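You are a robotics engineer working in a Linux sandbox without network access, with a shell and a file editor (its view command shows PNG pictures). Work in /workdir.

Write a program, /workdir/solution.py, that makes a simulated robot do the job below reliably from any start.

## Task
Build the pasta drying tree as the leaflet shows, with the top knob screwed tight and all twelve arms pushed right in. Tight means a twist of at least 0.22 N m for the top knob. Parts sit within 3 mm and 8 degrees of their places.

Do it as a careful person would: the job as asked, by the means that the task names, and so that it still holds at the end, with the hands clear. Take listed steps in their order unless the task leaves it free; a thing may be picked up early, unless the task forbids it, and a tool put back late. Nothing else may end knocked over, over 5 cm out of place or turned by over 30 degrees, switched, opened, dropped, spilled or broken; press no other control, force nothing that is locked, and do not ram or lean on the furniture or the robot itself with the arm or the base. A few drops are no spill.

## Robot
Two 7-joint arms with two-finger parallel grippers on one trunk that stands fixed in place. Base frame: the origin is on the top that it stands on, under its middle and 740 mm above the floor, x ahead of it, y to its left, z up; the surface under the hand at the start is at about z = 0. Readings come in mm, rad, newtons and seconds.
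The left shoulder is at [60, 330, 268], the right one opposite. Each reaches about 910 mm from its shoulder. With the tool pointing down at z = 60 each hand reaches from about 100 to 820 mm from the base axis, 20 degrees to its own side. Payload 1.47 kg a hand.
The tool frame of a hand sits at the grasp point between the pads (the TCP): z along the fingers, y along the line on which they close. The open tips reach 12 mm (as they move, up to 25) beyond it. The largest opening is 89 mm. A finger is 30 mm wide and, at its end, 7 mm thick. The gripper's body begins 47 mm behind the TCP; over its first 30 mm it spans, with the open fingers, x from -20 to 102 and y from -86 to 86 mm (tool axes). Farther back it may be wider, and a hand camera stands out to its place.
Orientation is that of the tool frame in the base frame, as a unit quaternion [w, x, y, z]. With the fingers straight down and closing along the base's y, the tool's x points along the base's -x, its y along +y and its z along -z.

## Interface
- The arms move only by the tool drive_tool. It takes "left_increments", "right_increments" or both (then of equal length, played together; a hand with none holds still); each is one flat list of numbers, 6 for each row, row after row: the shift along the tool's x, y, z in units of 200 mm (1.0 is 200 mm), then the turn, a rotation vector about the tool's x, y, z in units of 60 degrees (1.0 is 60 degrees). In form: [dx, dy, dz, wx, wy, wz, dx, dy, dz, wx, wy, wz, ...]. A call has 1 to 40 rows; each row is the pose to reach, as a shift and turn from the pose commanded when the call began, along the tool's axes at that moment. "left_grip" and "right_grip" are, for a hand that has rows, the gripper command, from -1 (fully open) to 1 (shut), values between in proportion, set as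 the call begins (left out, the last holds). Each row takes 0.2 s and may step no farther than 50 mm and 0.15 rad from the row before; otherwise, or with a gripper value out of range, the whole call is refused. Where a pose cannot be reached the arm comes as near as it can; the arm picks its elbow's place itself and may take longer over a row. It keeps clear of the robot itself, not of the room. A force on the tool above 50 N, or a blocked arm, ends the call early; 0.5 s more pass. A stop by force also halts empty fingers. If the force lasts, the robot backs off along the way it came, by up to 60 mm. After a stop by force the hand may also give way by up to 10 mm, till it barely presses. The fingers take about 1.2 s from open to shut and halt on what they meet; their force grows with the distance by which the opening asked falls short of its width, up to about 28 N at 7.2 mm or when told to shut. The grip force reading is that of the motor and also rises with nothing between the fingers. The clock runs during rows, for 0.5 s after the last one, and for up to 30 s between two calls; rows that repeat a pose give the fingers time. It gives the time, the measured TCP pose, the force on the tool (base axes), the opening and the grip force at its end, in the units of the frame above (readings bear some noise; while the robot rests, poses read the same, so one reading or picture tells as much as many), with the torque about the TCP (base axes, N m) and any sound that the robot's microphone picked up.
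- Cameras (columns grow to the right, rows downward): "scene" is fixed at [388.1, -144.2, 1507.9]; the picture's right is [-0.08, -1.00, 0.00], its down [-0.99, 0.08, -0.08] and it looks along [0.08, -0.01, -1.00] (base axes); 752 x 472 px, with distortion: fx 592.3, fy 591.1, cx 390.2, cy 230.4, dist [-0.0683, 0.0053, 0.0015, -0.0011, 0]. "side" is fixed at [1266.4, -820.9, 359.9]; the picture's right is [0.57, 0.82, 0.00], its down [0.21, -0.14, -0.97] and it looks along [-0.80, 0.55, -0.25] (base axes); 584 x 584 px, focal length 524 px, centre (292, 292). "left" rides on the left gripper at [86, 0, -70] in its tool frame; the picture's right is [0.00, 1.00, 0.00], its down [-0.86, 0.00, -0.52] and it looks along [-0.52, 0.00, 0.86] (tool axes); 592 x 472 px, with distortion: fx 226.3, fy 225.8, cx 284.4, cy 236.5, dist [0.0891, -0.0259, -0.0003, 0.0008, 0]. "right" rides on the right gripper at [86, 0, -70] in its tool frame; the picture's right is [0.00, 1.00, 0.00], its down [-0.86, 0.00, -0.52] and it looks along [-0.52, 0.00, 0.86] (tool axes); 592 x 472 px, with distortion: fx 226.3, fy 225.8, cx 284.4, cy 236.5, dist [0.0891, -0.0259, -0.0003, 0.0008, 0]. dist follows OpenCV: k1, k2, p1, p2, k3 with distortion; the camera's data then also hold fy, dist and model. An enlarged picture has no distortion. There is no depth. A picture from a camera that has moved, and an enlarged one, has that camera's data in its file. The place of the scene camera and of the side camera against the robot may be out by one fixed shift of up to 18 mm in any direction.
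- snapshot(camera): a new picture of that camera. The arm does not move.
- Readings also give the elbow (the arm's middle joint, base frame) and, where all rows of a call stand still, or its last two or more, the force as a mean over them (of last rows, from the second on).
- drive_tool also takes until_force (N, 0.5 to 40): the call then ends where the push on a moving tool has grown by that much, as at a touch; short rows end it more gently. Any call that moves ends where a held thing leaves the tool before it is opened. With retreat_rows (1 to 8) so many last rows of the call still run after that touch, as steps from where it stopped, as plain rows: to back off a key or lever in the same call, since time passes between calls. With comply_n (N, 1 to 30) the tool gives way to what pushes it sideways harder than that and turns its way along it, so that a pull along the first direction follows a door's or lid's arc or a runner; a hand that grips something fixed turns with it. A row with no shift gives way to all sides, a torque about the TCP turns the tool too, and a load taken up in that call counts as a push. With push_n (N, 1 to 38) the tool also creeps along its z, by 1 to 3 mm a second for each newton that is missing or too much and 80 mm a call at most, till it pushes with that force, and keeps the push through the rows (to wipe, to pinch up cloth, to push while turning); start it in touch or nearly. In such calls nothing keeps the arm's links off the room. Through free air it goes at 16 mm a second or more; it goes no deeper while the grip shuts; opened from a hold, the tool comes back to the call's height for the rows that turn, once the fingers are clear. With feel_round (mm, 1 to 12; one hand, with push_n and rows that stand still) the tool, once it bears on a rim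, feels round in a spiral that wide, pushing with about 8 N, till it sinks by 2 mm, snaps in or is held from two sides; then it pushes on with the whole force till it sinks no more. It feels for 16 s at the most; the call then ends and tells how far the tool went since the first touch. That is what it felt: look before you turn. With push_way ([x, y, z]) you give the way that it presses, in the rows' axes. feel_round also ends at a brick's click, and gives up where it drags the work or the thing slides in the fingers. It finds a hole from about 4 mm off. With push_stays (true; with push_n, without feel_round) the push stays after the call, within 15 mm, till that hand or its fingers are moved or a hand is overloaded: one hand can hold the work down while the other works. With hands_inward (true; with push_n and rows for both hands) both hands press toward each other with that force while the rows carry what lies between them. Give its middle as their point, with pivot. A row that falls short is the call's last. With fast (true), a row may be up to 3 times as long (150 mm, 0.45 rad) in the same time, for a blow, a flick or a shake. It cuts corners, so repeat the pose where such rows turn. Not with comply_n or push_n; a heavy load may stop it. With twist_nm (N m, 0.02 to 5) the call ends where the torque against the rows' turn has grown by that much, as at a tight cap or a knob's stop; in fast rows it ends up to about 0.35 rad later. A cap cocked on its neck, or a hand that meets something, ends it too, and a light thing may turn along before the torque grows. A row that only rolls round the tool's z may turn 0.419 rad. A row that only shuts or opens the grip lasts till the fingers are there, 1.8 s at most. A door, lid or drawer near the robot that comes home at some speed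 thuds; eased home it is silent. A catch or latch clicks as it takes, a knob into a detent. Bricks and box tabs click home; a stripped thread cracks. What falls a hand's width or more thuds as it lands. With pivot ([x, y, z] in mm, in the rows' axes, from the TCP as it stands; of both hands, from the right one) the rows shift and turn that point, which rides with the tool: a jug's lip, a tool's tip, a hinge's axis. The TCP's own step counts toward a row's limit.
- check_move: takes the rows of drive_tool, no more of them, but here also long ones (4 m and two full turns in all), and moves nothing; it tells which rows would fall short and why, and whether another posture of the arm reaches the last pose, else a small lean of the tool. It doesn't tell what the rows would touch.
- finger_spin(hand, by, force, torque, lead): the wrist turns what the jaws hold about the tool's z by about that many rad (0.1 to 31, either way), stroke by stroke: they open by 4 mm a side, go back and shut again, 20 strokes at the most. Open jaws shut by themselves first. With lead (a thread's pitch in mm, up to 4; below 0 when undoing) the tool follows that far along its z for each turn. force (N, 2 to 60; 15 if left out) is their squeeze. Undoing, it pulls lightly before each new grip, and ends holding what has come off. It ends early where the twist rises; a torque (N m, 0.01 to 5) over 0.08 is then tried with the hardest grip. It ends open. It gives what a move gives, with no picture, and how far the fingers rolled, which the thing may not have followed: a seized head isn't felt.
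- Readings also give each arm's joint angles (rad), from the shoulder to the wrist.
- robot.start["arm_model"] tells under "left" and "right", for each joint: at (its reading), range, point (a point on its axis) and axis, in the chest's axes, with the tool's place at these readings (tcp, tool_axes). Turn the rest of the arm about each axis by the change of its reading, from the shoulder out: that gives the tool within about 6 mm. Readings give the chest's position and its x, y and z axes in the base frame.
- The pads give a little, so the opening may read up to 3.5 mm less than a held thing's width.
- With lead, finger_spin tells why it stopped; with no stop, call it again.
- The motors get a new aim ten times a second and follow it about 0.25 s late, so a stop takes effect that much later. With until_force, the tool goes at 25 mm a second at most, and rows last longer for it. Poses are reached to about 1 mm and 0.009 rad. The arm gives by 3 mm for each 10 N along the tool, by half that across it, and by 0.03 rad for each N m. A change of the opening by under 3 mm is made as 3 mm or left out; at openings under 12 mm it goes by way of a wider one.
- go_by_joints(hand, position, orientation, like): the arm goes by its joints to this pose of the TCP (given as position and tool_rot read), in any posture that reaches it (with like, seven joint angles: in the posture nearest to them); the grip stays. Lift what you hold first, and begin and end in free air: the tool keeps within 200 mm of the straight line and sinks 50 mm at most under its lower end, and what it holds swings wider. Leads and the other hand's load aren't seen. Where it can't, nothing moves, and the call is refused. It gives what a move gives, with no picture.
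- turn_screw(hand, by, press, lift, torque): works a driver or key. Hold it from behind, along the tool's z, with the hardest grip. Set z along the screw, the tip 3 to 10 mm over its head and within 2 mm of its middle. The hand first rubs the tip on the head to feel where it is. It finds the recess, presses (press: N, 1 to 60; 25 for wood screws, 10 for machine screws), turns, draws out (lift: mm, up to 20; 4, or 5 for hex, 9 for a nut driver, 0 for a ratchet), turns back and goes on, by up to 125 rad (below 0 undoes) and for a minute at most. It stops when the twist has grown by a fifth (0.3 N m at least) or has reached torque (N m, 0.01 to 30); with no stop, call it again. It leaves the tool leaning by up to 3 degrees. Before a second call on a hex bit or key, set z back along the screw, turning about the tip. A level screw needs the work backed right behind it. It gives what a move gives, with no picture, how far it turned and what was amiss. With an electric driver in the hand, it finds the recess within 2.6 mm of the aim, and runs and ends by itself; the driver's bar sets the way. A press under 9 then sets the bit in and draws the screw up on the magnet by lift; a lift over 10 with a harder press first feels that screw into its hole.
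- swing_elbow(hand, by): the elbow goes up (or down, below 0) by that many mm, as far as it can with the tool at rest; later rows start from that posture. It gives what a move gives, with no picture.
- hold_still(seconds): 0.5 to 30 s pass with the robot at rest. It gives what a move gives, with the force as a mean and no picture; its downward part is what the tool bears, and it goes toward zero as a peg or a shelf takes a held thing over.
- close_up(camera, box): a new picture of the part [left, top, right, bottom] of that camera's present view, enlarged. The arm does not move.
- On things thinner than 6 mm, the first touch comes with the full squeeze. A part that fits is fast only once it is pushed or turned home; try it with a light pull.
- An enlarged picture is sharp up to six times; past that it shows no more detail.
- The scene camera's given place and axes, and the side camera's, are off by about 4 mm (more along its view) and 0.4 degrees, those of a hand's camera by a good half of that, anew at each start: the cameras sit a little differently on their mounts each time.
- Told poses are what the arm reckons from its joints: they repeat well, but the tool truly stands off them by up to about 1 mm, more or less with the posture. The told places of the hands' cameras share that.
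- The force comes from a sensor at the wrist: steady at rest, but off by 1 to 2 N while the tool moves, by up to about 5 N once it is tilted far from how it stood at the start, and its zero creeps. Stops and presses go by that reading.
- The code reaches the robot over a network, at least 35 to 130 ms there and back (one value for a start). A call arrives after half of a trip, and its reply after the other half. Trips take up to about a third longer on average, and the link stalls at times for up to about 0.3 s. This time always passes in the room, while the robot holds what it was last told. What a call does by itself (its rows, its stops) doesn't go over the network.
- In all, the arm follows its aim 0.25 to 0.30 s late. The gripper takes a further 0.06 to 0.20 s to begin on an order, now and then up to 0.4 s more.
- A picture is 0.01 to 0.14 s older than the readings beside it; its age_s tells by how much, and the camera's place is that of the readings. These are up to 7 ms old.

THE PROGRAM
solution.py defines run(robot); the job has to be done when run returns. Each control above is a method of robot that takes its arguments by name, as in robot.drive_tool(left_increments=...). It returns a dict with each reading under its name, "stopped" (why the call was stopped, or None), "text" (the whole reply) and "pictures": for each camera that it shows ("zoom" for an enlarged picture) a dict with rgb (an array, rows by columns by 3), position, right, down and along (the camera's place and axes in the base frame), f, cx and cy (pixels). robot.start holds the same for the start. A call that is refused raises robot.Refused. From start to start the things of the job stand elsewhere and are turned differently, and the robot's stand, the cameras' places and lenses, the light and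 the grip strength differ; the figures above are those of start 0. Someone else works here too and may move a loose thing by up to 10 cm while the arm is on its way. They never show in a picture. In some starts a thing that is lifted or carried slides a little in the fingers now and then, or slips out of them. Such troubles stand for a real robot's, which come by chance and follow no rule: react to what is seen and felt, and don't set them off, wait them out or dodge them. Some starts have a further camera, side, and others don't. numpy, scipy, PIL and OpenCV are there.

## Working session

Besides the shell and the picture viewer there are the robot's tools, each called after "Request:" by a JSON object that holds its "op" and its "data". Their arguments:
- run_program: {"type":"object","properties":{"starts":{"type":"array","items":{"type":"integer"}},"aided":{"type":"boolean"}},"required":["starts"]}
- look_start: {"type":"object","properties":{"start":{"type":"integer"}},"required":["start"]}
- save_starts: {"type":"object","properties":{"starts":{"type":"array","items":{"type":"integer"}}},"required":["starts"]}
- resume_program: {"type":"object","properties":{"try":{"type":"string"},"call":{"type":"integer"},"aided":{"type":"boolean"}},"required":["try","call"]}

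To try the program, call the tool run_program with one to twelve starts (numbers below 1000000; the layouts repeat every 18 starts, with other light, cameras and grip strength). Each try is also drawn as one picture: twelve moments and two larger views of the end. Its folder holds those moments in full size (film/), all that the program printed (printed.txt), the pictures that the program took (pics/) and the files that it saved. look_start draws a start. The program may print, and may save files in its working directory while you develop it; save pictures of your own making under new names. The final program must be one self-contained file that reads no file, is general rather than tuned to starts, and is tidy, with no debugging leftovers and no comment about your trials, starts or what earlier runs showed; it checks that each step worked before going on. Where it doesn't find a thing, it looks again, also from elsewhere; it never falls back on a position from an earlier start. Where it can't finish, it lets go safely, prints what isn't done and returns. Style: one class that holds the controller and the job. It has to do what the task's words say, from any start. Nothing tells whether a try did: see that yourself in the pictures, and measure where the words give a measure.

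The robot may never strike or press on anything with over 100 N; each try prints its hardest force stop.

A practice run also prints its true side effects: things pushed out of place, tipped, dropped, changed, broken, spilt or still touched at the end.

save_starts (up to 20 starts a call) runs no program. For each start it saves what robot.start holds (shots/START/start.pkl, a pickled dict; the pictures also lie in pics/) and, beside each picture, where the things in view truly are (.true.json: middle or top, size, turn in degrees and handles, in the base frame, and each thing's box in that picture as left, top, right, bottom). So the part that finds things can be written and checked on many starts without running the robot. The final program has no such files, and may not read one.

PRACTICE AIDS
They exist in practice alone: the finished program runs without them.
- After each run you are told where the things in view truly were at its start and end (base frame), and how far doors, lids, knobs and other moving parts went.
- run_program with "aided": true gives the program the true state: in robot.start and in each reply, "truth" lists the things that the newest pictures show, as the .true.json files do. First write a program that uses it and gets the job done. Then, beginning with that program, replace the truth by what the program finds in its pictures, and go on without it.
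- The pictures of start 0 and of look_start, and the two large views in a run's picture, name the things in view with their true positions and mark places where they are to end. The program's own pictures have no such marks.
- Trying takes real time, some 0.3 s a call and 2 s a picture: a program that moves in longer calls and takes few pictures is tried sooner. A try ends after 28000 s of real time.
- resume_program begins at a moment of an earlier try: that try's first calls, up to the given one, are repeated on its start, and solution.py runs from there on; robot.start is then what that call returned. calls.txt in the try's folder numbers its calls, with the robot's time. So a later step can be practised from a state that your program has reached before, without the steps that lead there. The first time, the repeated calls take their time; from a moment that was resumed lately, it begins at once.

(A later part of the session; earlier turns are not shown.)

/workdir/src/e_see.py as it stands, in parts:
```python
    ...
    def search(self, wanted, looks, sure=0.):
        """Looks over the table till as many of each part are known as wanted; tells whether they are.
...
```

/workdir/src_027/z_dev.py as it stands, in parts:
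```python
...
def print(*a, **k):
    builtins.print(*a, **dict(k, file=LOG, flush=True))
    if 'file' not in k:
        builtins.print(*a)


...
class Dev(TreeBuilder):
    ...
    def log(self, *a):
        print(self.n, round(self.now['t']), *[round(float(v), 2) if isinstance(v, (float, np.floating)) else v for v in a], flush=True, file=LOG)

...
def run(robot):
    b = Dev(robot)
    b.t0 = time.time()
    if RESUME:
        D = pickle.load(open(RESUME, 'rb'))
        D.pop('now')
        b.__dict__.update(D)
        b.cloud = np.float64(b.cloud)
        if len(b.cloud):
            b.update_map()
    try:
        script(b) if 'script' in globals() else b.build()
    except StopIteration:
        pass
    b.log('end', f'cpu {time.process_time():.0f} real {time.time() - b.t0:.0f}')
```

```bash
cd /workdir; python3 - <<'E'
import re,numpy as np
for run,a,b in (('87',2170,2215),('75',1005,1045),('75',1836,1870),('82',1035,1075)):
    print('-----',run)
    for l in open(f'runs/028_start{run}/log.txt'):
        w=l.split()
        if w and w[0].isdigit() and a<=int(w[0])<=b: print(re.sub(' +',' ',l.rstrip())[:170])
E
```

```text
----- 87
2170 2885 ! go_by_joints hardest press of base, trunk or arm so far: 145 N
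2171 2886 ! drive_tool hardest press of base, trunk or arm so far: 145 N
2172 2887 ! drive_tool hardest press of base, trunk or arm so far: 145 N
2173 2887 locate left [ 1.04 -0.23 -0.83] [-0.09 0.19 -0.28] [0.94 0.48 0.59 0.25 0.48 0.35 0.43 0.94 0.26 0.76 0.23]
2174 2887 hold right arm 0.87 0.85 [ 0.22 0.06 0.54 0.61 -0.27 -0. ] tip [-0.07 -0.6 0.91]
2174 2887 locate right [-0.88 -2.33 -0.48] [ 0.05 0.08 -0.77] [0.8 0.45 0.2 0.44 0. 0.67 0. 0.19 0. 0. 0.73 0.87]
2175 2890 ! drive_tool hardest press of base, trunk or arm so far: 145 N
2176 2892 ! drive_tool hardest press of base, trunk or arm so far: 145 N
2177 2893 ! drive_tool hardest press of base, trunk or arm so far: 145 N
2178 2895 ! drive_tool hardest press of base, trunk or arm so far: 145 N
2179 2896 ! drive_tool hardest press of base, trunk or arm so far: 145 N
2180 2898 ! drive_tool hardest press of base, trunk or arm so far: 145 N
2181 2899 ! drive_tool hardest press of base, trunk or arm so far: 145 N
2181 2899 18 [-0.1 0.5 12.8 0.4 0.2 32.8] [-0. -0.1 -0. 0.3 0.1 0.1] [ 0. -3.9 -0.3 0. 0. 0. ]
2182 2900 ! drive_tool hardest press of base, trunk or arm so far: 145 N
2182 2900 18 [ 0. 0.2 12.7 0.4 0.1 30.3] [-0. -0.1 -0. 0.3 0.1 0.1] [-0.1 -3.6 -0.3 -0.3 -0.3 0.1]
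2183 2901 ! drive_tool hardest press of base, trunk or arm so far: 145 N
2183 2901 18 [-0. 0.9 12.6 0.7 0.5 29.2] [ 0.1 0. -0.1 -0.1 -0.5 -0.2] [-0.1 -3.6 -0.2 0.3 -0.3 0.1]
2184 2902 ! drive_tool hardest press of base, trunk or arm so far: 145 N
2184 2902 18 [ 0.4 0.2 13.7 0.3 0.1 27.7] [ 0.2 -0.2 -0. -0.4 -0.1 -0.1] [ 0.5 -3.5 1.8 0.6 -0.4 2.2]
2185 2903 ! drive_tool hardest press of base, trunk or arm so far: 145 N
2185 2903 18 [-1. 0.2 12.9 1.2 -0.9 28.4] [ 0.2 -0. 0. -0.4 -0.4 0.2] [ 0.7 -2.6 6.4 0.6 -0.9 6.9]
2186 2904 ! drive_tool hardest press of base, trunk or arm so far: 145 N
2186 2904 18 [-1.3 0.8 12.7 0.9 -0.3 28.5] [ 0.1 0. -0.1 -0.4 -0.6 0.1] [ 1.3 -2.3 9.9 1.2 -1.4 10.1]
2187 2905 ! drive_tool hardest press of base, trunk or arm so far: 145 N
2187 2905 18 [ 1. 1.2 6.7 -1.5 0.4 20.2] [ 0.2 0. -0.2 0.7 0.5 -0. ] [-0.1 -0.2 0.6 0.1 -0.2 -0.2]
2187 2905 -3 [ 1. 1.2 6.7 -1.5 0.4 20.2] [ 0.2 0. -0.2 0.7 0.5 -0. ] [-0.1 -0.2 0.6 0.1 -0.2 -0.2]
2188 2906 ! drive_tool hardest press of base, trunk or arm so far: 145 N
2188 2906 -3 [ 0.2 1.4 7.6 -0.6 -0.2 21.6] [ 0.4 0.1 -0.1 0.2 0.5 -0.2] [-0. 0.9 0.1 -0.4 0.3 -0.3]
2189 2907 ! drive_tool hardest press of base, trunk or arm so far: 145 N
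2189 2907 -3 [-0. 0.7 10.1 -0.1 0.1 24.1] [0.1 0.1 0.1 0.1 0. 0.3] [-0.2 2.3 0.7 -0.4 -0.2 -0.2]
2190 2908 ! drive_tool hardest press of base, trunk or arm so far: 145 N
2190 2908 -3 [ 0.1 0.1 12. -0.2 0.6 24.9] [ 0.2 0.2 0. 0.2 0.2 -0.3] [-0.5 1.7 -0.5 -0.7 -0.1 -0.5]
2191 2910 ! drive_tool hardest press of base, trunk or arm so far: 145 N
2191 2910 -3 [ 0.1 -0.3 12.8 -0.2 0.1 26.9] [ 0.2 -0. 0.2 0.1 0. 0.3] [ 0. 0.2 -0.5 0.2 0.3 0.6]
2192 2911 ! drive_tool hardest press of base, trunk or arm so far: 145 N
2192 2911 -3 [ 0.5 -0.2 14. -0.3 0.1 29. ] [ 0.3 0.1 0.1 -0.1 0.1 -0.4] [-0.4 -0.6 -1.4 -0.1 -0.4 -0.3]
2193 2912 ! drive_tool hardest press of base, trunk or arm so far: 145 N
2193 2912 -3 [-0.2 -0.6 14.5 0.6 0.1 30.2] [ 0.2 -0. 0.2 0.1 0. 0.3] [ 0.1 -2.4 -2.1 0.2 -0.2 -0.3]
2194 2913 ! drive_tool hardest press of base, trunk or arm so far: 145 N
2194 2913 -3 [ 0.3 -0.2 15.5 0.2 -0.2 31.1] [ 0.2 -0. 0. 0.1 0. 0.3] [-0.1 -3.1 -2.4 0.2 0.1 -0.2]
2195 2914 ! drive_tool hardest press of base, trunk or arm so far: 145 N
2195 2914 -3 [ 0.2 -0.2 15.5 0.2 -0.5 33.7] [-0.3 -0. -0.3 -0.2 0.1 -0.4] [ 0.2 -3.2 -2.4 0. -0.1 -0.2]
2196 2915 ! drive_tool hardest press of base, trunk or arm so far: 145 N
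2197 2916 ! drive_tool hardest press of base, trunk or arm so far: 145 N
2197 2916 18 [-0.2 -0.5 15.8 0.1 0.4 32.9] [-0.4 0. -0.4 -0.2 -0. 0.3] [-0. -3.2 -2.3 0. 0. 0. ]
2198 2917 ! drive_tool hardest press of base, trunk or arm so far: 145 N
2198 2917 18 [-0.7 0.1 15.8 -0.5 -0.1 31.6] [-0.4 -0. 0.1 0.1 0. -0.1] [-0.3 -1.3 -1.3 -0.1 -0.7 -0.1]
2199 2918 ! drive_tool hardest press of base, trunk or arm so far: 145 N
2199 2918 18 [-0. 0.1 16.3 -0.1 -0.1 30.5] [-0.3 0.1 -0.1 0.1 0. -0.1] [-0.4 -0.5 -0.6 0.1 -0.5 -0.1]
2200 2919 ! drive_tool hardest press of base, trunk or arm so far: 145 N
2200 2919 18 [ 0.2 0.1 16. -0. 0.1 28.1] [-0. -0.1 -0. 0.1 0. -0.1] [-0.1 1.2 -0. 0. -0.2 0. ]
2201 2920 ! drive_tool hardest press of base, trunk or arm so far: 145 N
2201 2920 18 [ 0. 0.2 15.9 -0.3 -0.2 26. ] [ 0.1 0. -0.1 0.1 0. -0.1] [ 0. 1.6 -0.1 -0.1 -0.4 0.3]
2202 2921 ! drive_tool hardest press of base, trunk or arm so far: 145 N
2202 2921 18 [-0.2 -0.4 17. 0.2 0.8 24.4] [ 0. 0. 0. -0. -0.1 -0. ] [0.1 0.5 1.7 0.2 0.5 2.6]
2203 2922 ! drive_tool hardest press of base, trunk or arm so far: 145 N
2203 2922 18 [-0.6 -0.4 16. 0.9 0.5 25.1] [-0.2 -0. 0.1 -0.2 -0.3 0.1] [0.4 0.4 5.4 0.6 1.2 5.8]
2204 2924 ! drive_tool hardest press of base, trunk or arm so far: 145 N
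2204 2924 18 [-0.9 -0.3 15.9 1.2 0.5 25.2] [-0.2 0. 0.2 -0.3 -0.5 0.1] [0.6 0.6 7.8 0.9 1.1 8.4]
2205 2925 ! drive_tool hardest press of base, trunk or arm so far: 145 N
2205 2925 18 [-1.4 -0.6 15.9 1.3 0.5 25.4] [-0.3 0. 0.2 -0.3 -0.5 0.3] [ 1.4 0.7 12.2 1.5 0.6 12.6]
2206 2926 ! drive_tool hardest press of base, trunk or arm so far: 145 N
2206 2926 18 [-1.6 -0.1 14.6 0.3 0.2 26.1] [ 0.1 0.2 -0. -0.4 -0.4 0.3] [ 1.6 0.6 15.3 1.6 0.5 16.2]
2207 2927 ! drive_tool hardest press of base, trunk or arm so far: 145 N
2207 2927 18 [-2. 0. 14.2 0.4 -0.2 26.6] [ 0.1 0.3 0. -0.3 -0.2 -0.1] [ 1. 0.1 17.4 1.2 1.1 18.5]
2207 2927 -3 [-2. 0. 14.2 0.4 -0.2 26.6] [ 0.1 0.3 0. -0.3 -0.2 -0.1] [ 1. 0.1 17.4 1.2 1.1 18.5]
2208 2928 ! drive_tool hardest press of base, trunk or arm so far: 145 N
2208 2928 -3 [-0.1 -0.4 14.9 -1.3 0.4 25.9] [-0.3 -0.1 -0.1 0.6 0.4 0.2] [-0.4 -0.1 10.3 0. 1.3 11.6]
2209 2929 ! drive_tool hardest press of base, trunk or arm so far: 145 N
2209 2929 -3 [ 1.2 -0. 15.3 -1.5 0.3 25.7] [ 0.2 -0.2 0. 0.6 0.7 -0.2] [-1. -0.1 5.5 -0.9 1.5 5.9]
2210 2930 ! drive_tool hardest press of base, trunk or arm so far: 145 N
2210 2930 -3 [ 4.4 -0. 16.1 -0. -1.4 27. ] [-0. -0.4 0.1 0.2 0.1 -0.5] [-1.1 -2.1 -1.4 -0.1 -0.3 0.1]
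2211 2931 ! drive_tool hardest press of base, trunk or arm so far: 145 N
2211 2931 -3 [ 1.8 0.1 16.9 -0.4 -0.5 28.3] [ 0.1 -0.4 0.2 -0. 0.2 0.1] [-0.1 -0.9 -0.8 -0.2 -0.7 0.2]
2212 2932 ! drive_tool hardest press of base, trunk or arm so far: 145 N
2212 2932 -3 [ 0.7 0.2 17.7 -0. -0.8 31. ] [ 0.1 0.1 -0.2 -0. 0.1 0. ] [ 0.1 -2.5 -1.7 -0.1 -0.3 -0.1]
2213 2933 ! drive_tool hardest press of base, trunk or arm so far: 145 N
2213 2933 -3 [ 0.4 0.6 18.4 -0.6 0.1 31.9] [ 0.4 -0. -0.2 -0. 0.2 0.1] [ 0.3 -1.9 -2.6 -0.3 -0.4 -0.1]
2214 2934 ! drive_tool hardest press of base, trunk or arm so far: 145 N
2214 2934 -3 [-0.2 0.9 18.6 0.6 -0.2 34.1] [ 0.4 0.1 0.1 -0. -0.4 0.1] [-0.2 -1.3 -2.3 0.2 -0.6 0. ]
2215 2935 ! drive_tool hardest press of base, trunk or arm so far: 145 N
2215 2935 -3 [-0.3 0.9 18.4 0.3 -0.3 35.3] [ 0.3 0.1 -0.1 -0. 0.1 0. ] [ 0.1 -1. -2.6 0.2 -0.5 0. ]
----- 75
1005 1387 18 [-0.1 0.6 21. -1.1 0.1 29.9] [ 0.3 -0.1 -0. 0.3 0.5 -0.1] [-0.3 -0.1 -2.7 0.1 -0.5 -0.3]
1006 1388 18 [-0.1 0.3 20.9 0.5 0.5 28.8] [-0.1 -0. 0.1 -0.2 -0.1 -0.1] [-0.6 0.1 -2.8 -0.2 -0.1 -0.1]
1007 1389 18 [ 0. 0.3 21. -0.1 -0.8 27.5] [-0.1 -0. 0.1 0. -0.1 0.4] [-0.6 0.3 -2.9 -0.3 0. -0.3]
1008 1390 18 [ 0.1 0.3 20.9 0.1 0.5 27.7] [-0.1 -0. 0.1 -0. -0.1 -0.1] [-0.6 0.2 -2.5 -0.1 -0.4 -0.6]
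1009 1391 18 [-0.1 0.4 20.6 0.8 0.3 26.4] [ 0.1 -0. 0.1 -0. -0.1 -0.1] [-0.5 2. -1.9 -0.4 -0.3 -0.3]
1010 1392 18 [ 0.4 -0. 21. 0.3 0.4 24.5] [ 0.1 -0. 0.1 -0. -0.1 -0.1] [-0.8 1.1 -3.1 -0.4 -0.3 -0.1]
1011 1394 18 [ 0.5 0.1 18.9 -0.8 -0.3 24.5] [-0.2 -0.1 -0.2 0.5 0.4 0.3] [ 0. 0.8 -1. -0.4 -0.5 -0.2]
1012 1395 18 [-0.4 0.4 18.9 -0.7 -0. 22.4] [ 0.2 0.3 -0.1 -0.1 -0.1 -0.2] [ 0. 0.9 -1.5 0.1 -0.1 0. ]
1013 1396 18 [-0.9 0. 16.3 0.3 -0. 21.3] [-0.1 0.4 -0.2 -0.1 -0.1 -0.2] [-0.5 1.5 0.3 -0.1 0.4 0.3]
1014 1397 18 [ 0.3 -0.2 16.1 -0.3 0.2 19.5] [-0.2 -0.2 -0.1 -0.1 -0.1 -0.2] [-0.3 0.8 -0.6 -0.1 0.2 -0.4]
1015 1398 18 [ 0.4 0.2 15.2 -0.5 0.5 16.9] [ 0.1 -0.2 -0.1 0.1 0.5 0.4] [-0.2 2.1 -0.1 -0.2 -0.2 -0. ]
1016 1399 18 [-0. -0.3 12.7 0.5 -0.6 15.2] [ 0. 0. 0. -0. 0. -0.] [-1. 1. 1. -1. 1.1 1.1]
1016 1399 -3 [-0. -0.3 12.7 0.5 -0.6 15.2] [ 0. 0. 0. -0. 0. -0.] [-1. 1. 1. -1. 1.1 1.1]
1017 1400 -3 [ 0.2 -0.6 14.5 0. 0.1 17.5] [ 0. -0.1 -0. -0. -0.1 -0.1] [-0.6 -0.2 -0.8 0. -0.4 -0.3]
1018 1401 -3 [ 0.4 -0.8 15.5 0.3 -0.2 18.6] [ 0. -0.2 -0. -0. -0.1 -0.1] [-0.5 -0.3 -0.7 0.2 -0.5 -0.5]
1019 1402 -3 [-0.1 -0.9 16.4 -0.2 -0.3 19.6] [-0.3 0.2 0.1 -0. -0.1 -0.1] [ 0.3 -1.4 -1.2 0.7 -0.1 -0.7]
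1020 1403 -3 [-0.1 -0.4 17.6 -0.1 -0.2 21. ] [-0.1 -0.1 0.2 -0. 0.2 0. ] [-0.1 -2.1 -1.3 0.3 -0.1 -0.3]
1021 1404 -3 [-0.2 -0. 18.5 0.1 -0.3 22.9] [-0.2 0. 0.2 -0. 0.3 -0.1] [-0.4 -2.5 -1.3 0. -0.4 -0.2]
1022 1405 -3 [-0.4 0. 19.3 0. 0. 23.9] [ 0. 0. 0.2 0.1 -0.3 0.4] [-0.1 -1.5 -1.9 -0.4 0. -0.3]
1023 1406 -3 [ 0.2 0.6 19.9 -0.1 -0.1 25.8] [ 0.3 -0.1 0.1 0. 0.2 -0.1] [-0.4 -0.5 -2.3 -0.2 -0.2 -0. ]
1024 1407 -3 [ 0.2 0.6 19.9 -0.3 0.9 27.3] [ 0.3 -0.1 0.1 -0. -0.3 -0.1] [-0.3 -0.3 -2.1 -0.5 -0.1 0.1]
1025 1408 -3 [ 0.4 0.2 20.5 -0.1 -0.3 29.5] [ 0.2 0. -0.3 0. 0.2 -0.1] [ 0. 0.2 -2.7 -0.2 0.3 -0.1]
1027 1411 18 [ 0.1 0.3 20.5 0.8 0.5 32.3] [ 0.3 0. -0.4 0.2 0. 0.3] [-0.2 0.4 -2.7 0. 0. 0. ]
1028 1412 18 [-0.2 0.2 20.7 -0.5 0.1 31.5] [-0.1 0.1 -0.2 -0. -0. -0.1] [-0.3 0.5 -2.5 -0.2 -0.2 -0.2]
1029 1413 18 [-0.2 0.2 20.6 0.3 0.1 30.1] [ 0. 0. 0. -0. 0. -0.1] [-0.6 0.5 -2.5 -0.4 0.1 -0.2]
1030 1414 18 [ 0. 0.2 20.5 0.1 -0.1 29.3] [-0. -0. 0.2 -0. 0. -0.1] [-0.6 0.3 -2.5 -0.3 -0.1 -0.3]
1031 1415 18 [ 0.2 0.3 20.5 -0.3 -0.1 28.5] [ 0.1 -0.1 0.2 -0. 0. -0.1] [-0.8 0.6 -2.5 -0.4 0. -0.2]
1032 1416 18 [ 0.1 0.2 20.9 -0.4 -0.1 28.6] [ 0.1 -0. 0.1 0.1 0. 0.3] [ 0.2 1.5 -2.4 -0.4 -0.1 -0.6]
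1033 1417 18 [-0.6 -0.1 20.8 0.1 -0.4 26.2] [-0.1 0. -0.1 -0. -0. -0.1] [ 0. 1.3 -2.5 -0.3 0. -0.3]
1034 1418 18 [-0.7 -0.2 20.8 -0.1 -0.5 25.2] [-0.1 0. -0.1 -0. -0. -0.1] [-0.1 1.3 -2.4 -0.2 -0.1 -0.3]
1035 1419 18 [ 0.4 -0.6 21.3 0.8 0.8 24.1] [-0.2 0.1 -0.2 -0. -0. -0.1] [-0.7 0.6 -2.8 -0.2 -0.1 -0.1]
1036 1420 18 [-0.2 -0.1 19.2 0.6 0.7 24.2] [-0. 0.1 0.2 0.1 0. 0.3] [-0.4 0.5 -0.6 -0.3 -0.3 -0. ]
1037 1421 18 [-0.2 -0.2 19.4 0.1 -0.6 22.7] [-0. 0.1 0.2 -0.2 -0. -0.1] [-0.6 -0.1 0.3 -0.2 -0.1 1.8]
1038 1422 18 [-0.1 -0.3 18.4 0.2 -0.7 23.4] [-0.2 0.1 -0.1 -0.2 -0.1 -0.1] [ 0.2 0.7 3.3 -0.2 -0.4 3.3]
1039 1423 18 [-0.8 0. 18.4 0.4 -0.7 23.3] [-0.1 -0.1 -0.1 -0.4 -0.3 0.4] [ 1. 0.8 8.3 0.9 -1.8 8.6]
1040 1424 18 [-1.8 -0.2 17.8 0.8 -0.7 23.8] [ 0.3 -0.1 0.1 -0.8 -0.6 0.5] [ 1.4 2.1 12.8 1.2 -2.1 13.4]
1041 1425 18 [-1.8 0. 17.6 0.3 0.9 23.9] [ 0.2 0.1 0.1 -0.3 -0.3 -0.2] [ 1. 2.4 16.9 1.2 -1.9 17.5]
1042 1426 18 [-2.3 -0.1 17.3 0.7 1.1 24.3] [-0. 0.3 0.1 -0.1 -0.2 -0.2] [ 0.7 2.5 17.5 0.3 -1. 18.3]
1042 1426 -3 [-2.3 -0.1 17.3 0.7 1.1 24.3] [-0. 0.3 0.1 -0.1 -0.2 -0.2] [ 0.7 2.5 17.5 0.3 -1. 18.3]
1043 1428 -3 [-0.2 -0.2 17.3 -1.2 1.1 24.2] [-0.2 0.2 -0.3 0.7 0.5 0.2] [-0.7 1.2 9.7 -0.6 1.2 10.5]
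1044 1428 -3 [ 2.1 -0.2 17.4 -1.5 -0.4 24.3] [ 0. 0.2 -0.3 0.6 0.6 -0.3] [-1.9 0. 1.9 -1.1 0.9 2.4]
1045 1430 -3 [ 2.4 -0.3 18.6 0.4 -0.3 26.3] [-0. -0.2 0.3 0.1 -0. -0.2] [-1. -0.5 -1.4 -0.4 0.1 -0.3]
----- 75
1838 2408 locate left [ 0.25 -0.12 -0.48] [0.04 0.61 0.83] [0.91 0.3 0.48 0.33 0.62 0.66 0.1 ]
1839 2408 hold right arm 0.67 0.9 [-1.33 0.06 2.86 0.01 -1.12 -0. ] tip [-2.54 0.05 4.42] SLID
1839 2408 locate right [-0.13 -0.08 -1.02] [-0.38 1.5 -0.16] [0.86 0.53 0. 0.91 0.32 0.25 0.66 0.9 ]
1846 2419 18 [ 0. -0.1 13. 0.4 0.9 32.8] [ 0. 0. 0. 0.4 -0.4 0.2] [-0.1 -0.3 0.1 0. 0. 0. ]
1847 2420 18 [ 0. -0.1 13. 0.2 0. 30.5] [ 0. 0. 0. -0.1 0.2 0.2] [-0. -0.1 0.1 -0.3 -0.1 -0.3]
1848 2421 18 [ 0. -0.1 13. -0.1 0.3 28.2] [ 0. 0. 0. 0.2 0.1 -0.4] [ 0.2 -0.1 0. 0.1 0. -0.5]
1849 2422 18 [ 0. -0.1 13. 0.1 0.9 26.3] [0. 0. 0. 0.2 0.1 0.3] [ 0. -0.3 -0.1 -0.5 1.4 0.1]
1850 2423 18 [ 0. -0.1 13. 0.5 0.6 23.9] [ 0. 0. 0. -0. -0.4 -0.1] [-0.1 -0.1 0.1 -0. 2.6 0.8]
1851 2424 18 [-0.1 1.2 13.3 0.2 -0.1 22.6] [ 0. 0. 0. 0.3 0.1 -0.1] [-0.1 -0.1 0.2 -0.4 2.6 1.1]
1852 2425 18 [-0. -0.1 13.1 -0.6 0. 21. ] [ 0. 0. 0. -0.2 0.1 0.2] [ 0.1 -0.3 0.3 0.4 2. 2. ]
1853 2426 18 [-0.4 -0.1 10.9 -0.5 -0.3 20.8] [ 0. 0. 0. -0.1 0. 0.1] [0.3 0.1 0. 0.5 2.2 1.8]
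1854 2427 18 [-0.4 -0.1 11. 0.3 -0.9 21. ] [ 0. 0. 0. -0.4 0.1 0.1] [-0. 0.1 0.1 0.1 0.9 1.5]
1855 2428 18 [ 0.7 0. 10.9 0.3 -1.1 20.8] [ 0. 0. 0. -0.1 0.1 -0.5] [-0. 0.2 0.1 -0.2 -1.3 -0.7]
1856 2429 18 [-0.6 -0.3 11. 0.4 -0.7 18.7] [ 0. 0. 0. -0.2 -0.4 -0.1] [-0. -0.1 0.2 -0.2 -1.7 -0.4]
1857 2430 18 [ 0.7 0.9 10.9 -0.7 0.1 16.7] [0. 0. 0. 0.2 0.1 0.3] [-0.2 0. -0.1 0. -1.2 -0.3]
1857 2430 -3 [ 0.7 0.9 10.9 -0.7 0.1 16.7] [0. 0. 0. 0.2 0.1 0.3] [-0.2 0. -0.1 0. -1.2 -0.3]
1858 2432 -3 [-0.1 -0.2 12.2 -0.5 -0. 17.6] [ 0. 0. 0. -0.2 0.1 -0.1] [ 0.1 0.1 -0.2 -0.2 -1.7 -0.6]
1859 2433 -3 [ 0.3 -0.2 14.3 0.2 -0.3 19.8] [ 0. 0. 0. -0.2 -0. -0.1] [ 0.4 0. -0.3 -0.1 -1. -0.4]
1860 2434 -3 [-0.4 -0.6 15.3 0.6 -0.2 20.5] [0. 0. 0. 0.2 0.1 0.2] [ 0.1 0.3 -0.1 0. -1.7 -0.3]
1861 2435 -3 [ 0.2 0.4 17.3 -0.4 0.5 21.6] [0. 0. 0. 0.1 0.1 0.2] [ 0.1 -0.2 -0.3 0.2 -2.8 -0.6]
1862 2436 -3 [-0.7 0.4 18.7 1.1 0.7 24. ] [ 0. 0. 0. 0.1 -0.4 -0.3] [ 0.1 0.2 -0.2 -0.3 -0.1 -0.4]
1863 2437 -3 [ 0.5 0.3 20.7 -0.6 0.7 25. ] [0. 0. 0. 0.1 0.2 0.2] [ 0.4 -0.4 -0.3 0.1 -0.1 -0.7]
1864 2438 -3 [-0.7 0.1 22. -0.4 0.4 25.7] [ 0. 0. 0. 0.2 0.1 -0.3] [ 0.1 0. -0.5 -0.1 1.4 -0.8]
1865 2439 -3 [-0.3 0. 23.1 0.7 -0.3 27.9] [ 0. 0. 0. -0.2 -0.3 0.3] [ 0.1 -0.2 -0.3 -0.2 1. -0.6]
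1866 2440 -3 [-0. -1. 24.9 -0.9 -0.1 29.1] [ 0. 0. 0. -0.1 0.2 -0.2] [-0.1 -0.1 -0.2 -0.2 0.5 -0.6]
1868 2442 18 [ 0.1 -1. 24.8 0.6 1.5 32.7] [0. 0. 0. 0.4 0. 0. ] [-0.3 -0.2 -0.1 0. 0. 0. ]
1869 2443 18 [ 0.2 0.3 24.7 -0.1 1. 32.7] [0. 0. 0. 0.5 0. 0.1] [-0.1 0. -0.3 0.1 0. 0.2]
1870 2444 18 [ 0.2 0.2 24.7 0.1 -0.2 31. ] [ 0. 0. 0. -0.3 -0.1 0.1] [-0.1 -0.2 -0.2 0.1 0. 1.4]
----- 82
1036 1352 18 [-0.4 -0. 33.3 0.2 0.2 21.6] [ 0. 0.3 -0.3 0.1 -0. 0.1] [ 0. 0. 0. 0.2 -0.1 -2.8]
1037 1353 18 [ 0.2 0.1 33.1 0.2 0.2 21.6] [ 0.1 -0.2 -0.2 0.1 -0. 0.1] [-0.1 -0.1 -0.1 0. -0.1 -2.9]
1038 1354 18 [ 0.4 0.1 31.6 -0.4 -0.1 21.7] [ 0. -0.2 -0.2 -0.1 -0.1 0.2] [-0. -0.2 -0.1 1.1 -0.9 -2.8]
1039 1355 18 [-0.5 0.5 30.5 -0.3 0. 21.9] [ 0.4 0.3 0.2 0.1 -0.1 0.2] [-0. -0.1 -0.1 0.5 0.2 -2.6]
1040 1356 18 [ 0.4 -0. 30.2 -0. -0. 22.2] [-0.4 -0.1 -0.1 -0.2 0. -0.3] [-0.1 -0.3 -0.1 0.4 -0.7 -2.9]
1041 1357 18 [-0.6 0.2 29.2 0.1 0.2 21.8] [ 0.1 0.3 -0.2 -0. -0.1 -0.2] [-0.1 -0.2 0. 0.6 0.6 -2.3]
1042 1358 18 [-0.3 -0.1 28.3 -0.2 0.4 21.8] [ 0. -0.3 -0.3 0.3 0.1 0.1] [-0. 0. -0.1 0.1 0.2 -2.5]
1043 1359 18 [ 1. -0.3 27.9 -0.2 0.4 21.8] [-0.1 -0.3 0.5 0.3 0.1 0.1] [-0. -0.2 -0.1 0.3 -0.2 -2.7]
1044 1360 18 [-0.7 -0.4 27.3 0.1 0.2 21.7] [ 0. 0.3 -0.2 -0.2 0.1 -0.1] [ 0. -0.2 0. 0. -0.3 -2.9]
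1045 1361 18 [ 0.1 0.8 25.5 0.1 0.2 21.7] [ 0.1 0.1 -0.1 -0.2 0.1 -0.1] [ 0. -0.1 0.2 0.2 -0.4 -2.8]
1046 1362 18 [ 0.8 -0.4 25.5 -0.3 0.5 19.3] [-0.1 -0.3 0.5 0.2 0.1 0.2] [ 0.1 -0.1 -0.1 0.2 0.8 -0.4]
1047 1363 18 [-1. 0.4 23.9 -0.3 0.4 19.3] [ 0. 0.3 -0.2 0.2 0.2 0.2] [-0.1 -0.1 -0.4 0. 0.7 -0.3]
1048 1364 18 [ 0.3 -0.4 21.4 0.8 0.3 20.1] [-0. -0.2 -0.1 0.2 -0.2 -0.1] [-0.5 -0.8 0.2 -0.4 0.4 -1. ]
1049 1365 18 [ 0.2 -0.9 21.6 0.6 0.2 19.4] [-0.3 -0.1 0.3 -0.2 -0.1 0.2] [ 0. -1.6 3.2 -0.4 2.3 3.2]
1050 1366 18 [ 0.1 -0.4 17.2 0.1 -0.3 17. ] [-0.3 -0. 0. -0.1 -0.2 0.2] [ 0.1 -2.7 1. 0.6 2.1 1.7]
1051 1367 18 [ 0.2 0.6 14.7 -0.2 -0.7 14.4] [ 0.2 -0.2 0. -0.2 -0.2 -0.2] [ 0. -1. 0. 0.6 1. 0.3]
1052 1368 18 [-0.2 0.9 14.2 0.1 -0.2 12.7] [ 0.1 -0.1 0. -0.1 0.1 -0.2] [ 0.5 -0.2 3.5 0.9 -0.1 3.6]
1052 1368 -3 [-0.2 0.9 14.2 0.1 -0.2 12.7] [ 0.1 -0.1 0. -0.1 0.1 -0.2] [ 0.5 -0.2 3.5 0.9 -0.1 3.6]
1053 1369 -3 [-0.1 0.4 15.8 -0. -0.6 14.9] [ 0.2 0.4 0.1 -0. 0.1 -0.3] [-0.1 -0.2 0. 0.1 -0.3 0.2]
1054 1370 -3 [ 0.3 1. 18.3 -0.1 -0.7 17.6] [ 0.1 -0. -0.4 0.2 0.2 0. ] [-0.4 0.6 0.1 -0.3 -0.9 -0.3]
1055 1371 -3 [-0.3 1. 19.2 0.1 -0.8 18.5] [ 0.1 -0. -0.1 -0.3 0.1 0.1] [ 0.2 2.6 -1.5 0.4 -1.7 -2.4]
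1056 1372 -3 [ 0.5 0.3 20.3 -0.1 -0.4 18.5] [ 0.1 -0.1 0. -0.2 0.2 0.2] [-0.5 2.6 -1.4 0.1 -1.7 -2.2]
1057 1373 -3 [ 0.2 -1.4 22.1 0.4 -0.1 19.6] [-0.4 -0.1 0.1 -0. -0.3 -0.1] [-0. 0.5 0.4 0.3 -1.3 -1. ]
1058 1374 -3 [-0.2 -0.6 23.7 -0.2 0.2 20.5] [-0.4 -0.1 0.1 -0. -0.2 -0.1] [-0.2 -0.2 -0.2 0.3 -2.3 -2.2]
1059 1375 -3 [ 0.6 0.4 24.5 0. 0.3 21.1] [ 0.2 -0.1 -0.2 0.1 -0.1 -0.1] [-0.1 -0.1 -0.2 0.1 -1.1 -2.1]
1060 1376 -3 [ 0.2 0.1 26.1 -0.1 0.5 21.4] [ 0.2 -0.1 -0.2 0.1 0.3 -0.1] [ 0. 0. 0.1 0.6 -0.4 -2.5]
1061 1377 -3 [-0.4 -0.8 28. -0.2 0.5 21.5] [-0. 0.2 0.1 0.1 0.3 -0.1] [-0.2 -0.1 0. 0.6 -0.1 -2.5]
1063 1380 18 [-0.3 0.6 33.3 -0.2 0.5 21.5] [ 0.1 0.3 0.1 0.1 0.3 -0.1] [ 0. 0. 0. 0.3 0. -2.4]
1064 1380 18 [-0.8 0.3 32.4 -0.3 0.9 21.6] [ 0.1 0.3 0.1 0.4 -0.1 0. ] [ 0.1 0.1 -0. 0.3 0.9 -2.2]
1065 1382 18 [ 0.9 0.3 31. -0.3 0.7 21.5] [-0. -0.3 0.1 0.2 -0. 0.1] [-0.1 -0.1 0.3 -0.2 1.1 -2.4]
1066 1382 18 [ 1. 0.3 31. -0.1 0.3 21.5] [-0. -0.3 0.1 0. -0.1 0.3] [-0.1 -0.2 0.2 -0. 1.3 -2.2]
1067 1383 18 [-0.5 0.2 30.4 0.2 0.1 21.5] [ 0.1 0.3 0.1 0. -0. 0.2] [-0.2 0. 0. -0.5 3.2 -2.6]
1068 1384 18 [-0.8 -0.1 29.5 0.4 -0.6 21.2] [ 0.1 0.3 0.1 -0.2 -0.1 0.1] [ 0.1 -0.1 0.3 0.3 1.6 -2. ]
1069 1386 18 [ 0.3 -0.2 28. -0.4 -1. 21.6] [-0.1 -0.3 -0.3 -0.1 0.1 0.1] [-0.1 -0.2 0.2 0.2 0.4 -2.4]
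1070 1386 18 [-0.3 0. 27.8 0.2 -0.8 21.5] [ 0.1 0.3 0.1 -0.2 0. -0.3] [ 0.4 -0.1 0.2 -0.2 -0.1 -2.4]
1071 1387 18 [-0.1 -0.3 26.9 0.1 -0.7 21.1] [-0. -0.3 0.1 -0.4 0.2 -0.1] [ 0.1 -0.1 0.3 -0.1 -1.9 -1.8]
1072 1388 18 [ 0.3 -0.4 25.5 0.1 -0.4 21.9] [-0. -0.3 0.1 -0.2 0.1 0. ] [ 0.1 -0.2 0.1 0.2 -0.9 -2.7]
1073 1389 18 [ 0.3 0.1 25.4 0.2 -0. 19.7] [-0.2 0.2 -0.4 0.1 -0.3 -0.2] [-0. -0.1 0.3 0.1 -2.1 -0.9]
1074 1390 18 [-0. -0.6 23.6 -0.6 0.4 19.5] [0.1 0.3 0.1 0.2 0.2 0.2] [ 0. 0. 0.1 0.4 -0.5 -0.5]
1075 1391 18 [-0.8 0.4 22.4 -0.3 0.2 20.2] [ 0.1 -0. 0. 0. -0. 0.2] [-0.4 0.2 2.9 -0.4 -0.2 1.3]
```

```bash
cd /workdir; for s in 72 75 76 78 80 82 83 85 86 87; do echo "--- $s"; python3 - $s <<'E'
import sys,re,numpy as np
s=sys.argv[1]; rows=[]; cur=None; out=[]
def flush():
    global rows
    if rows and cur==18:
        z=np.array([r[1][2::3].sum() for r in rows]); f=np.array([r[2][2::3].mean() for r in rows]); k=f>2.5
        if z[k].size and np.ptp(z[k])>2.5 or not k.any() or z[-1]<39: print(rows[0][0],'hole',hole,' '.join(f'{a:.0f}:{b:.0f}' for a,b in zip(z[k],f[k]))[:200], '| end',z[-1].round())
    rows=[]
for l in open(f'runs/028_start{s}/log.txt'):
    m=re.match(r'(\d+) \d+ +(-?\d+) \[(.*?)\] \[(.*?)\] \[(.*?)\]',l)
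    h=re.match(r'\d+ \d+ face (\d+)',l)
    if h: flush(); hole=h[1]
    if m:
        if int(m[2])!=cur: flush(); cur=int(m[2])
        rows.append((m[1],np.array(m[3].split(),float),np.array(m[5].split(),float)))
flush()
E
done 2>&1 | cut -c1-200
```

```text
--- 72
497 hole 1 47:8 47:12 46:14 43:14 38:13 35:14 | end 35.0
617 hole 9 46:3 46:7 46:11 46:14 43:15 40:15 37:15 | end 37.0
--- 75
461 hole 1 54:3 54:8 54:11 51:12 47:13 45:13 44:16 44:18 | end 44.0
518 hole 1 38:5 38:9 38:14 38:18 38:18 | end 38.0
664 hole 3 47:4 47:8 46:11 43:12 39:12 37:13 | end 37.0
1001 hole 4  | end 28.0
1175 hole 4 26:4 | end 26.0
1370 hole 4  | end 27.0
1540 hole 4  | end 27.0
1727 hole 4  | end 27.0
1846 hole 4  | end 28.0
1868 hole 4  | end 42.0
1916 hole 4  | end 27.0
1946 hole 4  | end 27.0
1989 hole 4  | end 27.0
--- 76
538 hole 11 53:4 52:8 52:11 49:11 46:12 43:13 43:15 43:18 43:18 | end 43.0
565 hole 11 37:3 37:8 36:11 37:14 36:17 36:18 | end 36.0
708 hole 1 47:5 47:8 46:11 42:11 38:12 37:14 | end 37.0
1012 hole 0 51:6 46:5 45:9 46:12 43:13 40:14 38:15 | end 38.0
1178 hole 10 51:3 47:5 47:8 47:12 47:16 47:17 47:18 | end 47.0
--- 78
313 hole 3 47:3 47:8 47:10 44:12 40:12 38:12 | end 38.0
436 hole 1 47:5 47:8 47:13 45:14 41:14 38:15 | end 38.0
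550 hole 11 46:7 46:10 42:13 39:13 36:13 | end 36.0
--- 80
542 hole 11 47:5 47:9 45:12 42:13 39:13 36:14 | end 36.0
830 hole 10 52:3 52:9 52:12 49:13 46:13 43:15 43:17 44:18 | end 44.0
878 hole 10 37:4 37:8 37:14 34:15 32:17 32:18 | end 32.0
1061 hole 8 50:3 46:6 46:11 46:15 46:17 45:18 | end 45.0
--- 82
465 hole 3 46:5 46:8 46:13 44:14 40:14 37:14 | end 37.0
651 hole 5 52:4 51:9 51:13 48:13 45:15 43:15 42:19 | end 42.0
672 hole 5 36:5 36:10 36:13 34:16 33:16 33:18 | end 33.0
793 hole 4 56:3 51:3 52:7 51:11 51:15 50:16 48:16 46:17 44:16 42:16 42:17 42:18 | end 42.0
919 hole 4 41:3 40:5 | end 26.0
1036 hole 4 41:3 27:4 | end 27.0
1204 hole 4 43:3 43:8 | end 28.0
1372 hole 4  | end 28.0
1610 hole 4  | end 27.0
1903 hole 4 41:4 | end 27.0
--- 83
517 hole 3 47:3 47:7 47:11 45:13 42:14 39:13 37:15 | end 37.0
633 hole 5 48:3 48:8 47:12 46:14 43:15 41:15 37:15 | end 37.0
771 hole 7 53:7 53:11 52:14 49:15 49:18 47:16 47:17 47:18 | end 47.0
819 hole 7 44:3 43:6 44:11 43:14 35:8 35:13 35:17 34:18 | end 34.0
996 hole 6 47:4 47:8 47:11 44:13 40:14 37:14 | end 37.0
1275 hole 10 52:3 47:5 47:10 47:16 47:18 | end 47.0
--- 85
319 hole 9 48:3 48:7 48:11 47:14 43:14 39:14 38:16 37:18 | end 37.0
763 hole 5 43:4 43:7 37:4 37:8 37:12 35:15 34:15 30:16 29:16 28:17 | end 28.0
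902 hole 6 48:3 48:8 46:11 42:12 39:13 39:16 37:16 | end 37.0
1057 hole 4 46:6 46:9 46:13 45:16 42:16 40:16 38:16 | end 38.0
--- 86
452 hole 11 47:8 47:12 47:14 43:16 40:16 38:15 37:16 | end 37.0
--- 87
289 hole 1 52:4 53:9 53:11 52:14 52:16 49:17 48:17 48:17 47:17 46:17 45:17 44:17 44:17 43:18 | end 43.0
353 hole 1 36:5 36:9 36:12 36:15 35:16 33:16 31:16 30:17 29:17 29:17 27:17 | end 27.0
482 hole 11 52:3 46:6 46:9 45:13 43:13 39:13 36:14 | end 36.0
649 hole 9 47:6 47:9 47:13 47:16 45:16 43:16 40:16 37:15 | end 37.0
830 hole 8 59:3 59:6 59:10 59:14 59:16 49:9 49:14 49:17 | end 49.0
1256 hole 8 39:3 35:4 35:8 35:12 35:15 33:16 31:16 30:16 28:16 | end 28.0
1406 hole 6 52:3 52:7 47:7 47:10 47:14 47:17 47:17 47:18 | end 47.0
1647 hole 4 52:5 52:10 52:12 52:16 51:17 51:17 50:17 49:17 48:18 48:18 48:18 | end 48.0
1675 hole 4 48:5 48:9 48:12 47:16 47:17 46:17 46:17 45:18 | end 45.0
1712 hole 4 45:3 45:7 45:10 45:12 45:16 45:17 44:17 43:17 43:17 43:17 43:18 43:18 | end 43.0
2181 hole 4 41:7 41:10 | end 27.0
```

```bash
cd /workdir; cat > tmp/t40.py <<'E'
import sys,re,glob,numpy as np
np.set_printoptions(precision=1,suppress=True,linewidth=200)
allv=[]
for run in sorted(glob.glob('/workdir/runs/028_*')):
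    L=open(run+'/log.txt').read().split('\n')
    for i,l in enumerate(L):
        m=re.match(r'(\d+) \d+ face (\d+)',l)
        if not m: continue
        rows=[]; loc={}; hold={}
        for k in L[i+1:]:
            a=re.match(r'(\d+) \d+ +locate (\w+) \[(.*?)\]',k)
            if a and not rows: loc[a[2]]=float(a[3].split()[2])
            a=re.match(r'(\d+) \d+ +hold (\w+).*tip \[(.*?)\] ?(\w*)',k)
            if a and not rows: hold[a[2]]=(np.array(a[3].split(),float),a[4])
            a=re.match(r'(\d+) \d+ +(-?\d+) \[(.*?)\] \[(.*?)\] \[(.*?)\]',k)
            if a:
                if int(a[2])!=18: break
                rows.append(np.r_[np.array(a[3].split(),float),np.array(a[5].split(),float)])
            if re.search('inspect|==|Could|put_away',k): break
        if not rows or len(hold)<2: continue
        R=np.array(rows); s=R[:,2]+R[:,5]; f=(R[:,8]+R[:,11])/2
        k=(s<50)&(f<12)
        ok=s[f>5].max()<49.5 if (f>5).any() else False
        if k.any():
            v=R[k][:,[6,7,9,10]].mean(0); e=R[k][:,[0,1,3,4]].mean(0)
            print(run[-2:],m[1],m[2].rjust(2),'OK ' if ok else 'one','F',v,'pos',e,'dz',loc,{h:(t[2].round(1),w) for h,(t,w) in hold.items()})
            if ok: allv.append(v)
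print(np.mean(allv,0),np.std(allv,0))
E
python3 tmp/t40.py | sed 's/np.float64//g'
```

```text
72 294 11 OK  F [ 0.9  0.5 -0.   0. ] pos [-1.  -0.4  0.5  0.2] dz {'left': -0.2, 'right': -0.09} {'left': ((0.8), ''), 'right': ((0.6), '')}
72 480  1 OK  F [-0.2  1.9 -0.1 -0.1] pos [ 0.1  0.1 -0.3 -0.2] dz {'left': -0.28, 'right': -0.31} {'left': ((0.8), ''), 'right': ((1.7), '')}
72 605  9 OK  F [ 0.4  1.1  0.3 -0.9] pos [-0.6 -0.6  0.7 -0. ] dz {'left': -0.46, 'right': -0.12} {'left': ((1.2), ''), 'right': ((1.9), '')}
75 326 11 OK  F [ 1.   1.1 -0.2 -0. ] pos [-0.7  0.   0.4  0.2] dz {'left': -0.09, 'right': -0.23} {'left': ((2.5), ''), 'right': ((2.7), '')}
75 653  3 OK  F [-0.1  0.4 -0.1 -0. ] pos [-1.3 -0.1  0.2 -0. ] dz {'left': 0.2, 'right': -0.72} {'left': ((1.3), ''), 'right': ((1.5), '')}
76 694  1 OK  F [-0.  -0.7 -0.  -0.2] pos [-1.2  0.1  0.4  0.3] dz {'left': -0.22, 'right': -0.47} {'left': ((1.6), ''), 'right': ((1.7), 'SLID')}
76 996  0 one F [0.8 1.4 0.8 0.7] pos [-0.4  0.1  0.1 -0.8] dz {'left': -0.55, 'right': -0.8} {'left': ((1.1), ''), 'right': ((2.2), '')}
76 1165 10 OK  F [ 2.   1.5  1.1 -0.6] pos [-0.8 -0.3  0.7  0.3] dz {'left': -0.62, 'right': -0.5} {'left': ((1.7), ''), 'right': ((1.9), '')}
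78 299  3 OK  F [0.6 1.3 0.7 0.1] pos [ 0.1 -0.3 -0.1  0.1] dz {'left': -0.26, 'right': -0.31} {'left': ((1.6), ''), 'right': ((3.2), '')}
78 420  1 OK  F [ 0.1  1.6  0.1 -0.2] pos [-0.1 -0.4  0.4 -0.1] dz {'left': -0.35, 'right': -0.27} {'left': ((2.2), ''), 'right': ((2.4), '')}
78 534 11 OK  F [ 0.6  0.6  0.1 -1. ] pos [-0.2 -0.1  0.4  0.2] dz {'left': -0.02, 'right': -0.33} {'left': ((1.6), ''), 'right': ((2.7), '')}
78 634  0 OK  F [-0.   0.8 -0.1 -0.5] pos [ 0.6 -0.2 -0.2  0.1] dz {'left': -0.43, 'right': -0.72} {'left': ((0.8), ''), 'right': ((-0.8), '')}
78 780 10 OK  F [ 0.7  0.5  0.5 -0.1] pos [-0.1  0.1 -0.2 -0.5] dz {'left': -0.65, 'right': -0.71} {'left': ((0.6), ''), 'right': ((0.4), '')}
80 385  1 OK  F [ 0.5  1.5  0.7 -0.3] pos [-0.1  0.1  0.6 -0.2] dz {'left': -0.25, 'right': -0.11} {'left': ((1.5), ''), 'right': ((1.6), '')}
80 525 11 OK  F [ 0.6  0.9  0.3 -0.9] pos [-0.9  0.   0.7  0.1] dz {'left': -0.13, 'right': -0.26} {'left': ((1.7), ''), 'right': ((1.8), '')}
80 652  9 OK  F [ 0.6  1.5  0.1 -0.5] pos [-0.8 -0.2  0.4  0.1] dz {'left': -0.38, 'right': -0.06} {'left': ((1.0), ''), 'right': ((1.7), '')}
80 1043  8 OK  F [1.4 1.4 1.  1.3] pos [-0.3 -0.7  0.1  0.4] dz {'left': -0.82, 'right': -0.08} {'left': ((1.7), ''), 'right': ((1.6), '')}
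82 284  1 OK  F [ 0.7  0.7 -0.1 -1.2] pos [-0.7 -0.4  0.5  0.2] dz {'left': -0.11, 'right': -0.24} {'left': ((0.8), ''), 'right': ((3.3), '')}
82 453  3 OK  F [-0.4  1.1 -0.5 -1.3] pos [-0.4  0.  -0.   0.1] dz {'left': 0.07, 'right': -0.76} {'left': ((1.2), ''), 'right': ((2.1), '')}
83 504  3 OK  F [ 0.   0.6  0.2 -0.8] pos [-1.1  0.1  0.5 -0.3] dz {'left': -0.06, 'right': -0.23} {'left': ((2.0), ''), 'right': ((0.1), '')}
83 620  5 OK  F [-1.2  0.6 -0.4 -0.3] pos [ 0.  -0.2 -0.4 -0.2] dz {'left': 0.18, 'right': -0.14} {'left': ((2.3), ''), 'right': ((1.5), '')}
83 976  6 OK  F [ 0.5  1.3  0.5 -2.1] pos [-0.7 -0.4  0.2 -0.1] dz {'left': -0.2, 'right': -0.29} {'left': ((2.0), ''), 'right': ((2.0), '')}
83 1104  8 OK  F [-0.7  1.  -1.2 -0.1] pos [ 0.2  0.1 -0.3  0. ] dz {'left': -0.24, 'right': -0.5} {'left': ((0.9), ''), 'right': ((1.0), '')}
83 1264 10 OK  F [0.4 1.6 0.3 0.8] pos [ 0.8 -0.7 -0.3 -0.3] dz {'left': 0.1, 'right': -0.72} {'left': ((0.8), ''), 'right': ((1.0), '')}
85 302  9 OK  F [ 0.3  2.1  0.1 -0.2] pos [-0.4 -0.1  0.3 -0.4] dz {'left': -0.13, 'right': -0.15} {'left': ((1.8), ''), 'right': ((2.7), '')}
85 435  7 OK  F [ 0.8  0.9 -0.1 -0. ] pos [-0.8 -0.3  0.6  0.2] dz {'left': 0.13, 'right': -0.12} {'left': ((0.7), ''), 'right': ((0.8), '')}
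85 886  6 OK  F [ 0.2  2.1  0.2 -0.4] pos [-0.4 -0.1  0.2 -0.7] dz {'left': -0.85, 'right': -0.9} {'left': ((1.1), ''), 'right': ((2.6), '')}
85 1045  4 OK  F [1.  1.3 0.6 0.3] pos [-0.8 -0.2  0.6  0.6] dz {'left': -0.5, 'right': -0.75} {'left': ((10.3), ''), 'right': ((1.2), '')}
86 312  1 OK  F [-0.5  0.8 -0.1 -1. ] pos [ 0.5 -0.1 -0.2 -0.2] dz {'left': -0.11, 'right': -0.26} {'left': ((2.2), ''), 'right': ((2.7), '')}
86 438 11 OK  F [ 0.8  0.8  0.3 -1. ] pos [ 0.1 -0.3  0.3 -0. ] dz {'left': 0.11, 'right': -0.09} {'left': ((1.0), ''), 'right': ((1.7), '')}
86 579  9 OK  F [ 0.8  1.3  0.4 -0.7] pos [-0.6 -0.1  0.4  0.3] dz {'left': -0.28, 'right': 0.06} {'left': ((1.7), ''), 'right': ((2.5), '')}
86 719 10 OK  F [-0.1  1.6 -0.2  0.1] pos [ 0.3  0.2 -0.4 -0.5] dz {'left': -0.85, 'right': -0.86} {'left': ((0.0), ''), 'right': ((-0.5), '')}
86 850  8 OK  F [ 0.6  0.3  0.2 -0.3] pos [ 0.1  0.1  0.5 -0.1] dz {'left': -0.12, 'right': -0.17} {'left': ((0.2), ''), 'right': ((-0.4), '')}
87 471 11 OK  F [ 0.6 -0.8  1.  -0.7] pos [-0.5 -1.4  0.4  0.1] dz {'left': 0.06, 'right': -0.22} {'left': ((2.3), 'SLID'), 'right': ((1.3), '')}
87 636  9 OK  F [ 0.8  1.3  0.3 -1.5] pos [-0.6 -0.1  0.5  0.4] dz {'left': -0.72, 'right': -0.12} {'left': ((2.8), 'SLID'), 'right': ((4.7), 'SLID')}
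87 1388  6 one F [ 1.8  1.2  2.2 -0.4] pos [-0.9 -0.2  0.3 -1.3] dz {'left': -0.25, 'right': -0.78} {'left': ((2.5), ''), 'right': ((0.6), '')}
[ 0.4  1.   0.2 -0.4] [0.6 0.6 0.4 0.6]
```

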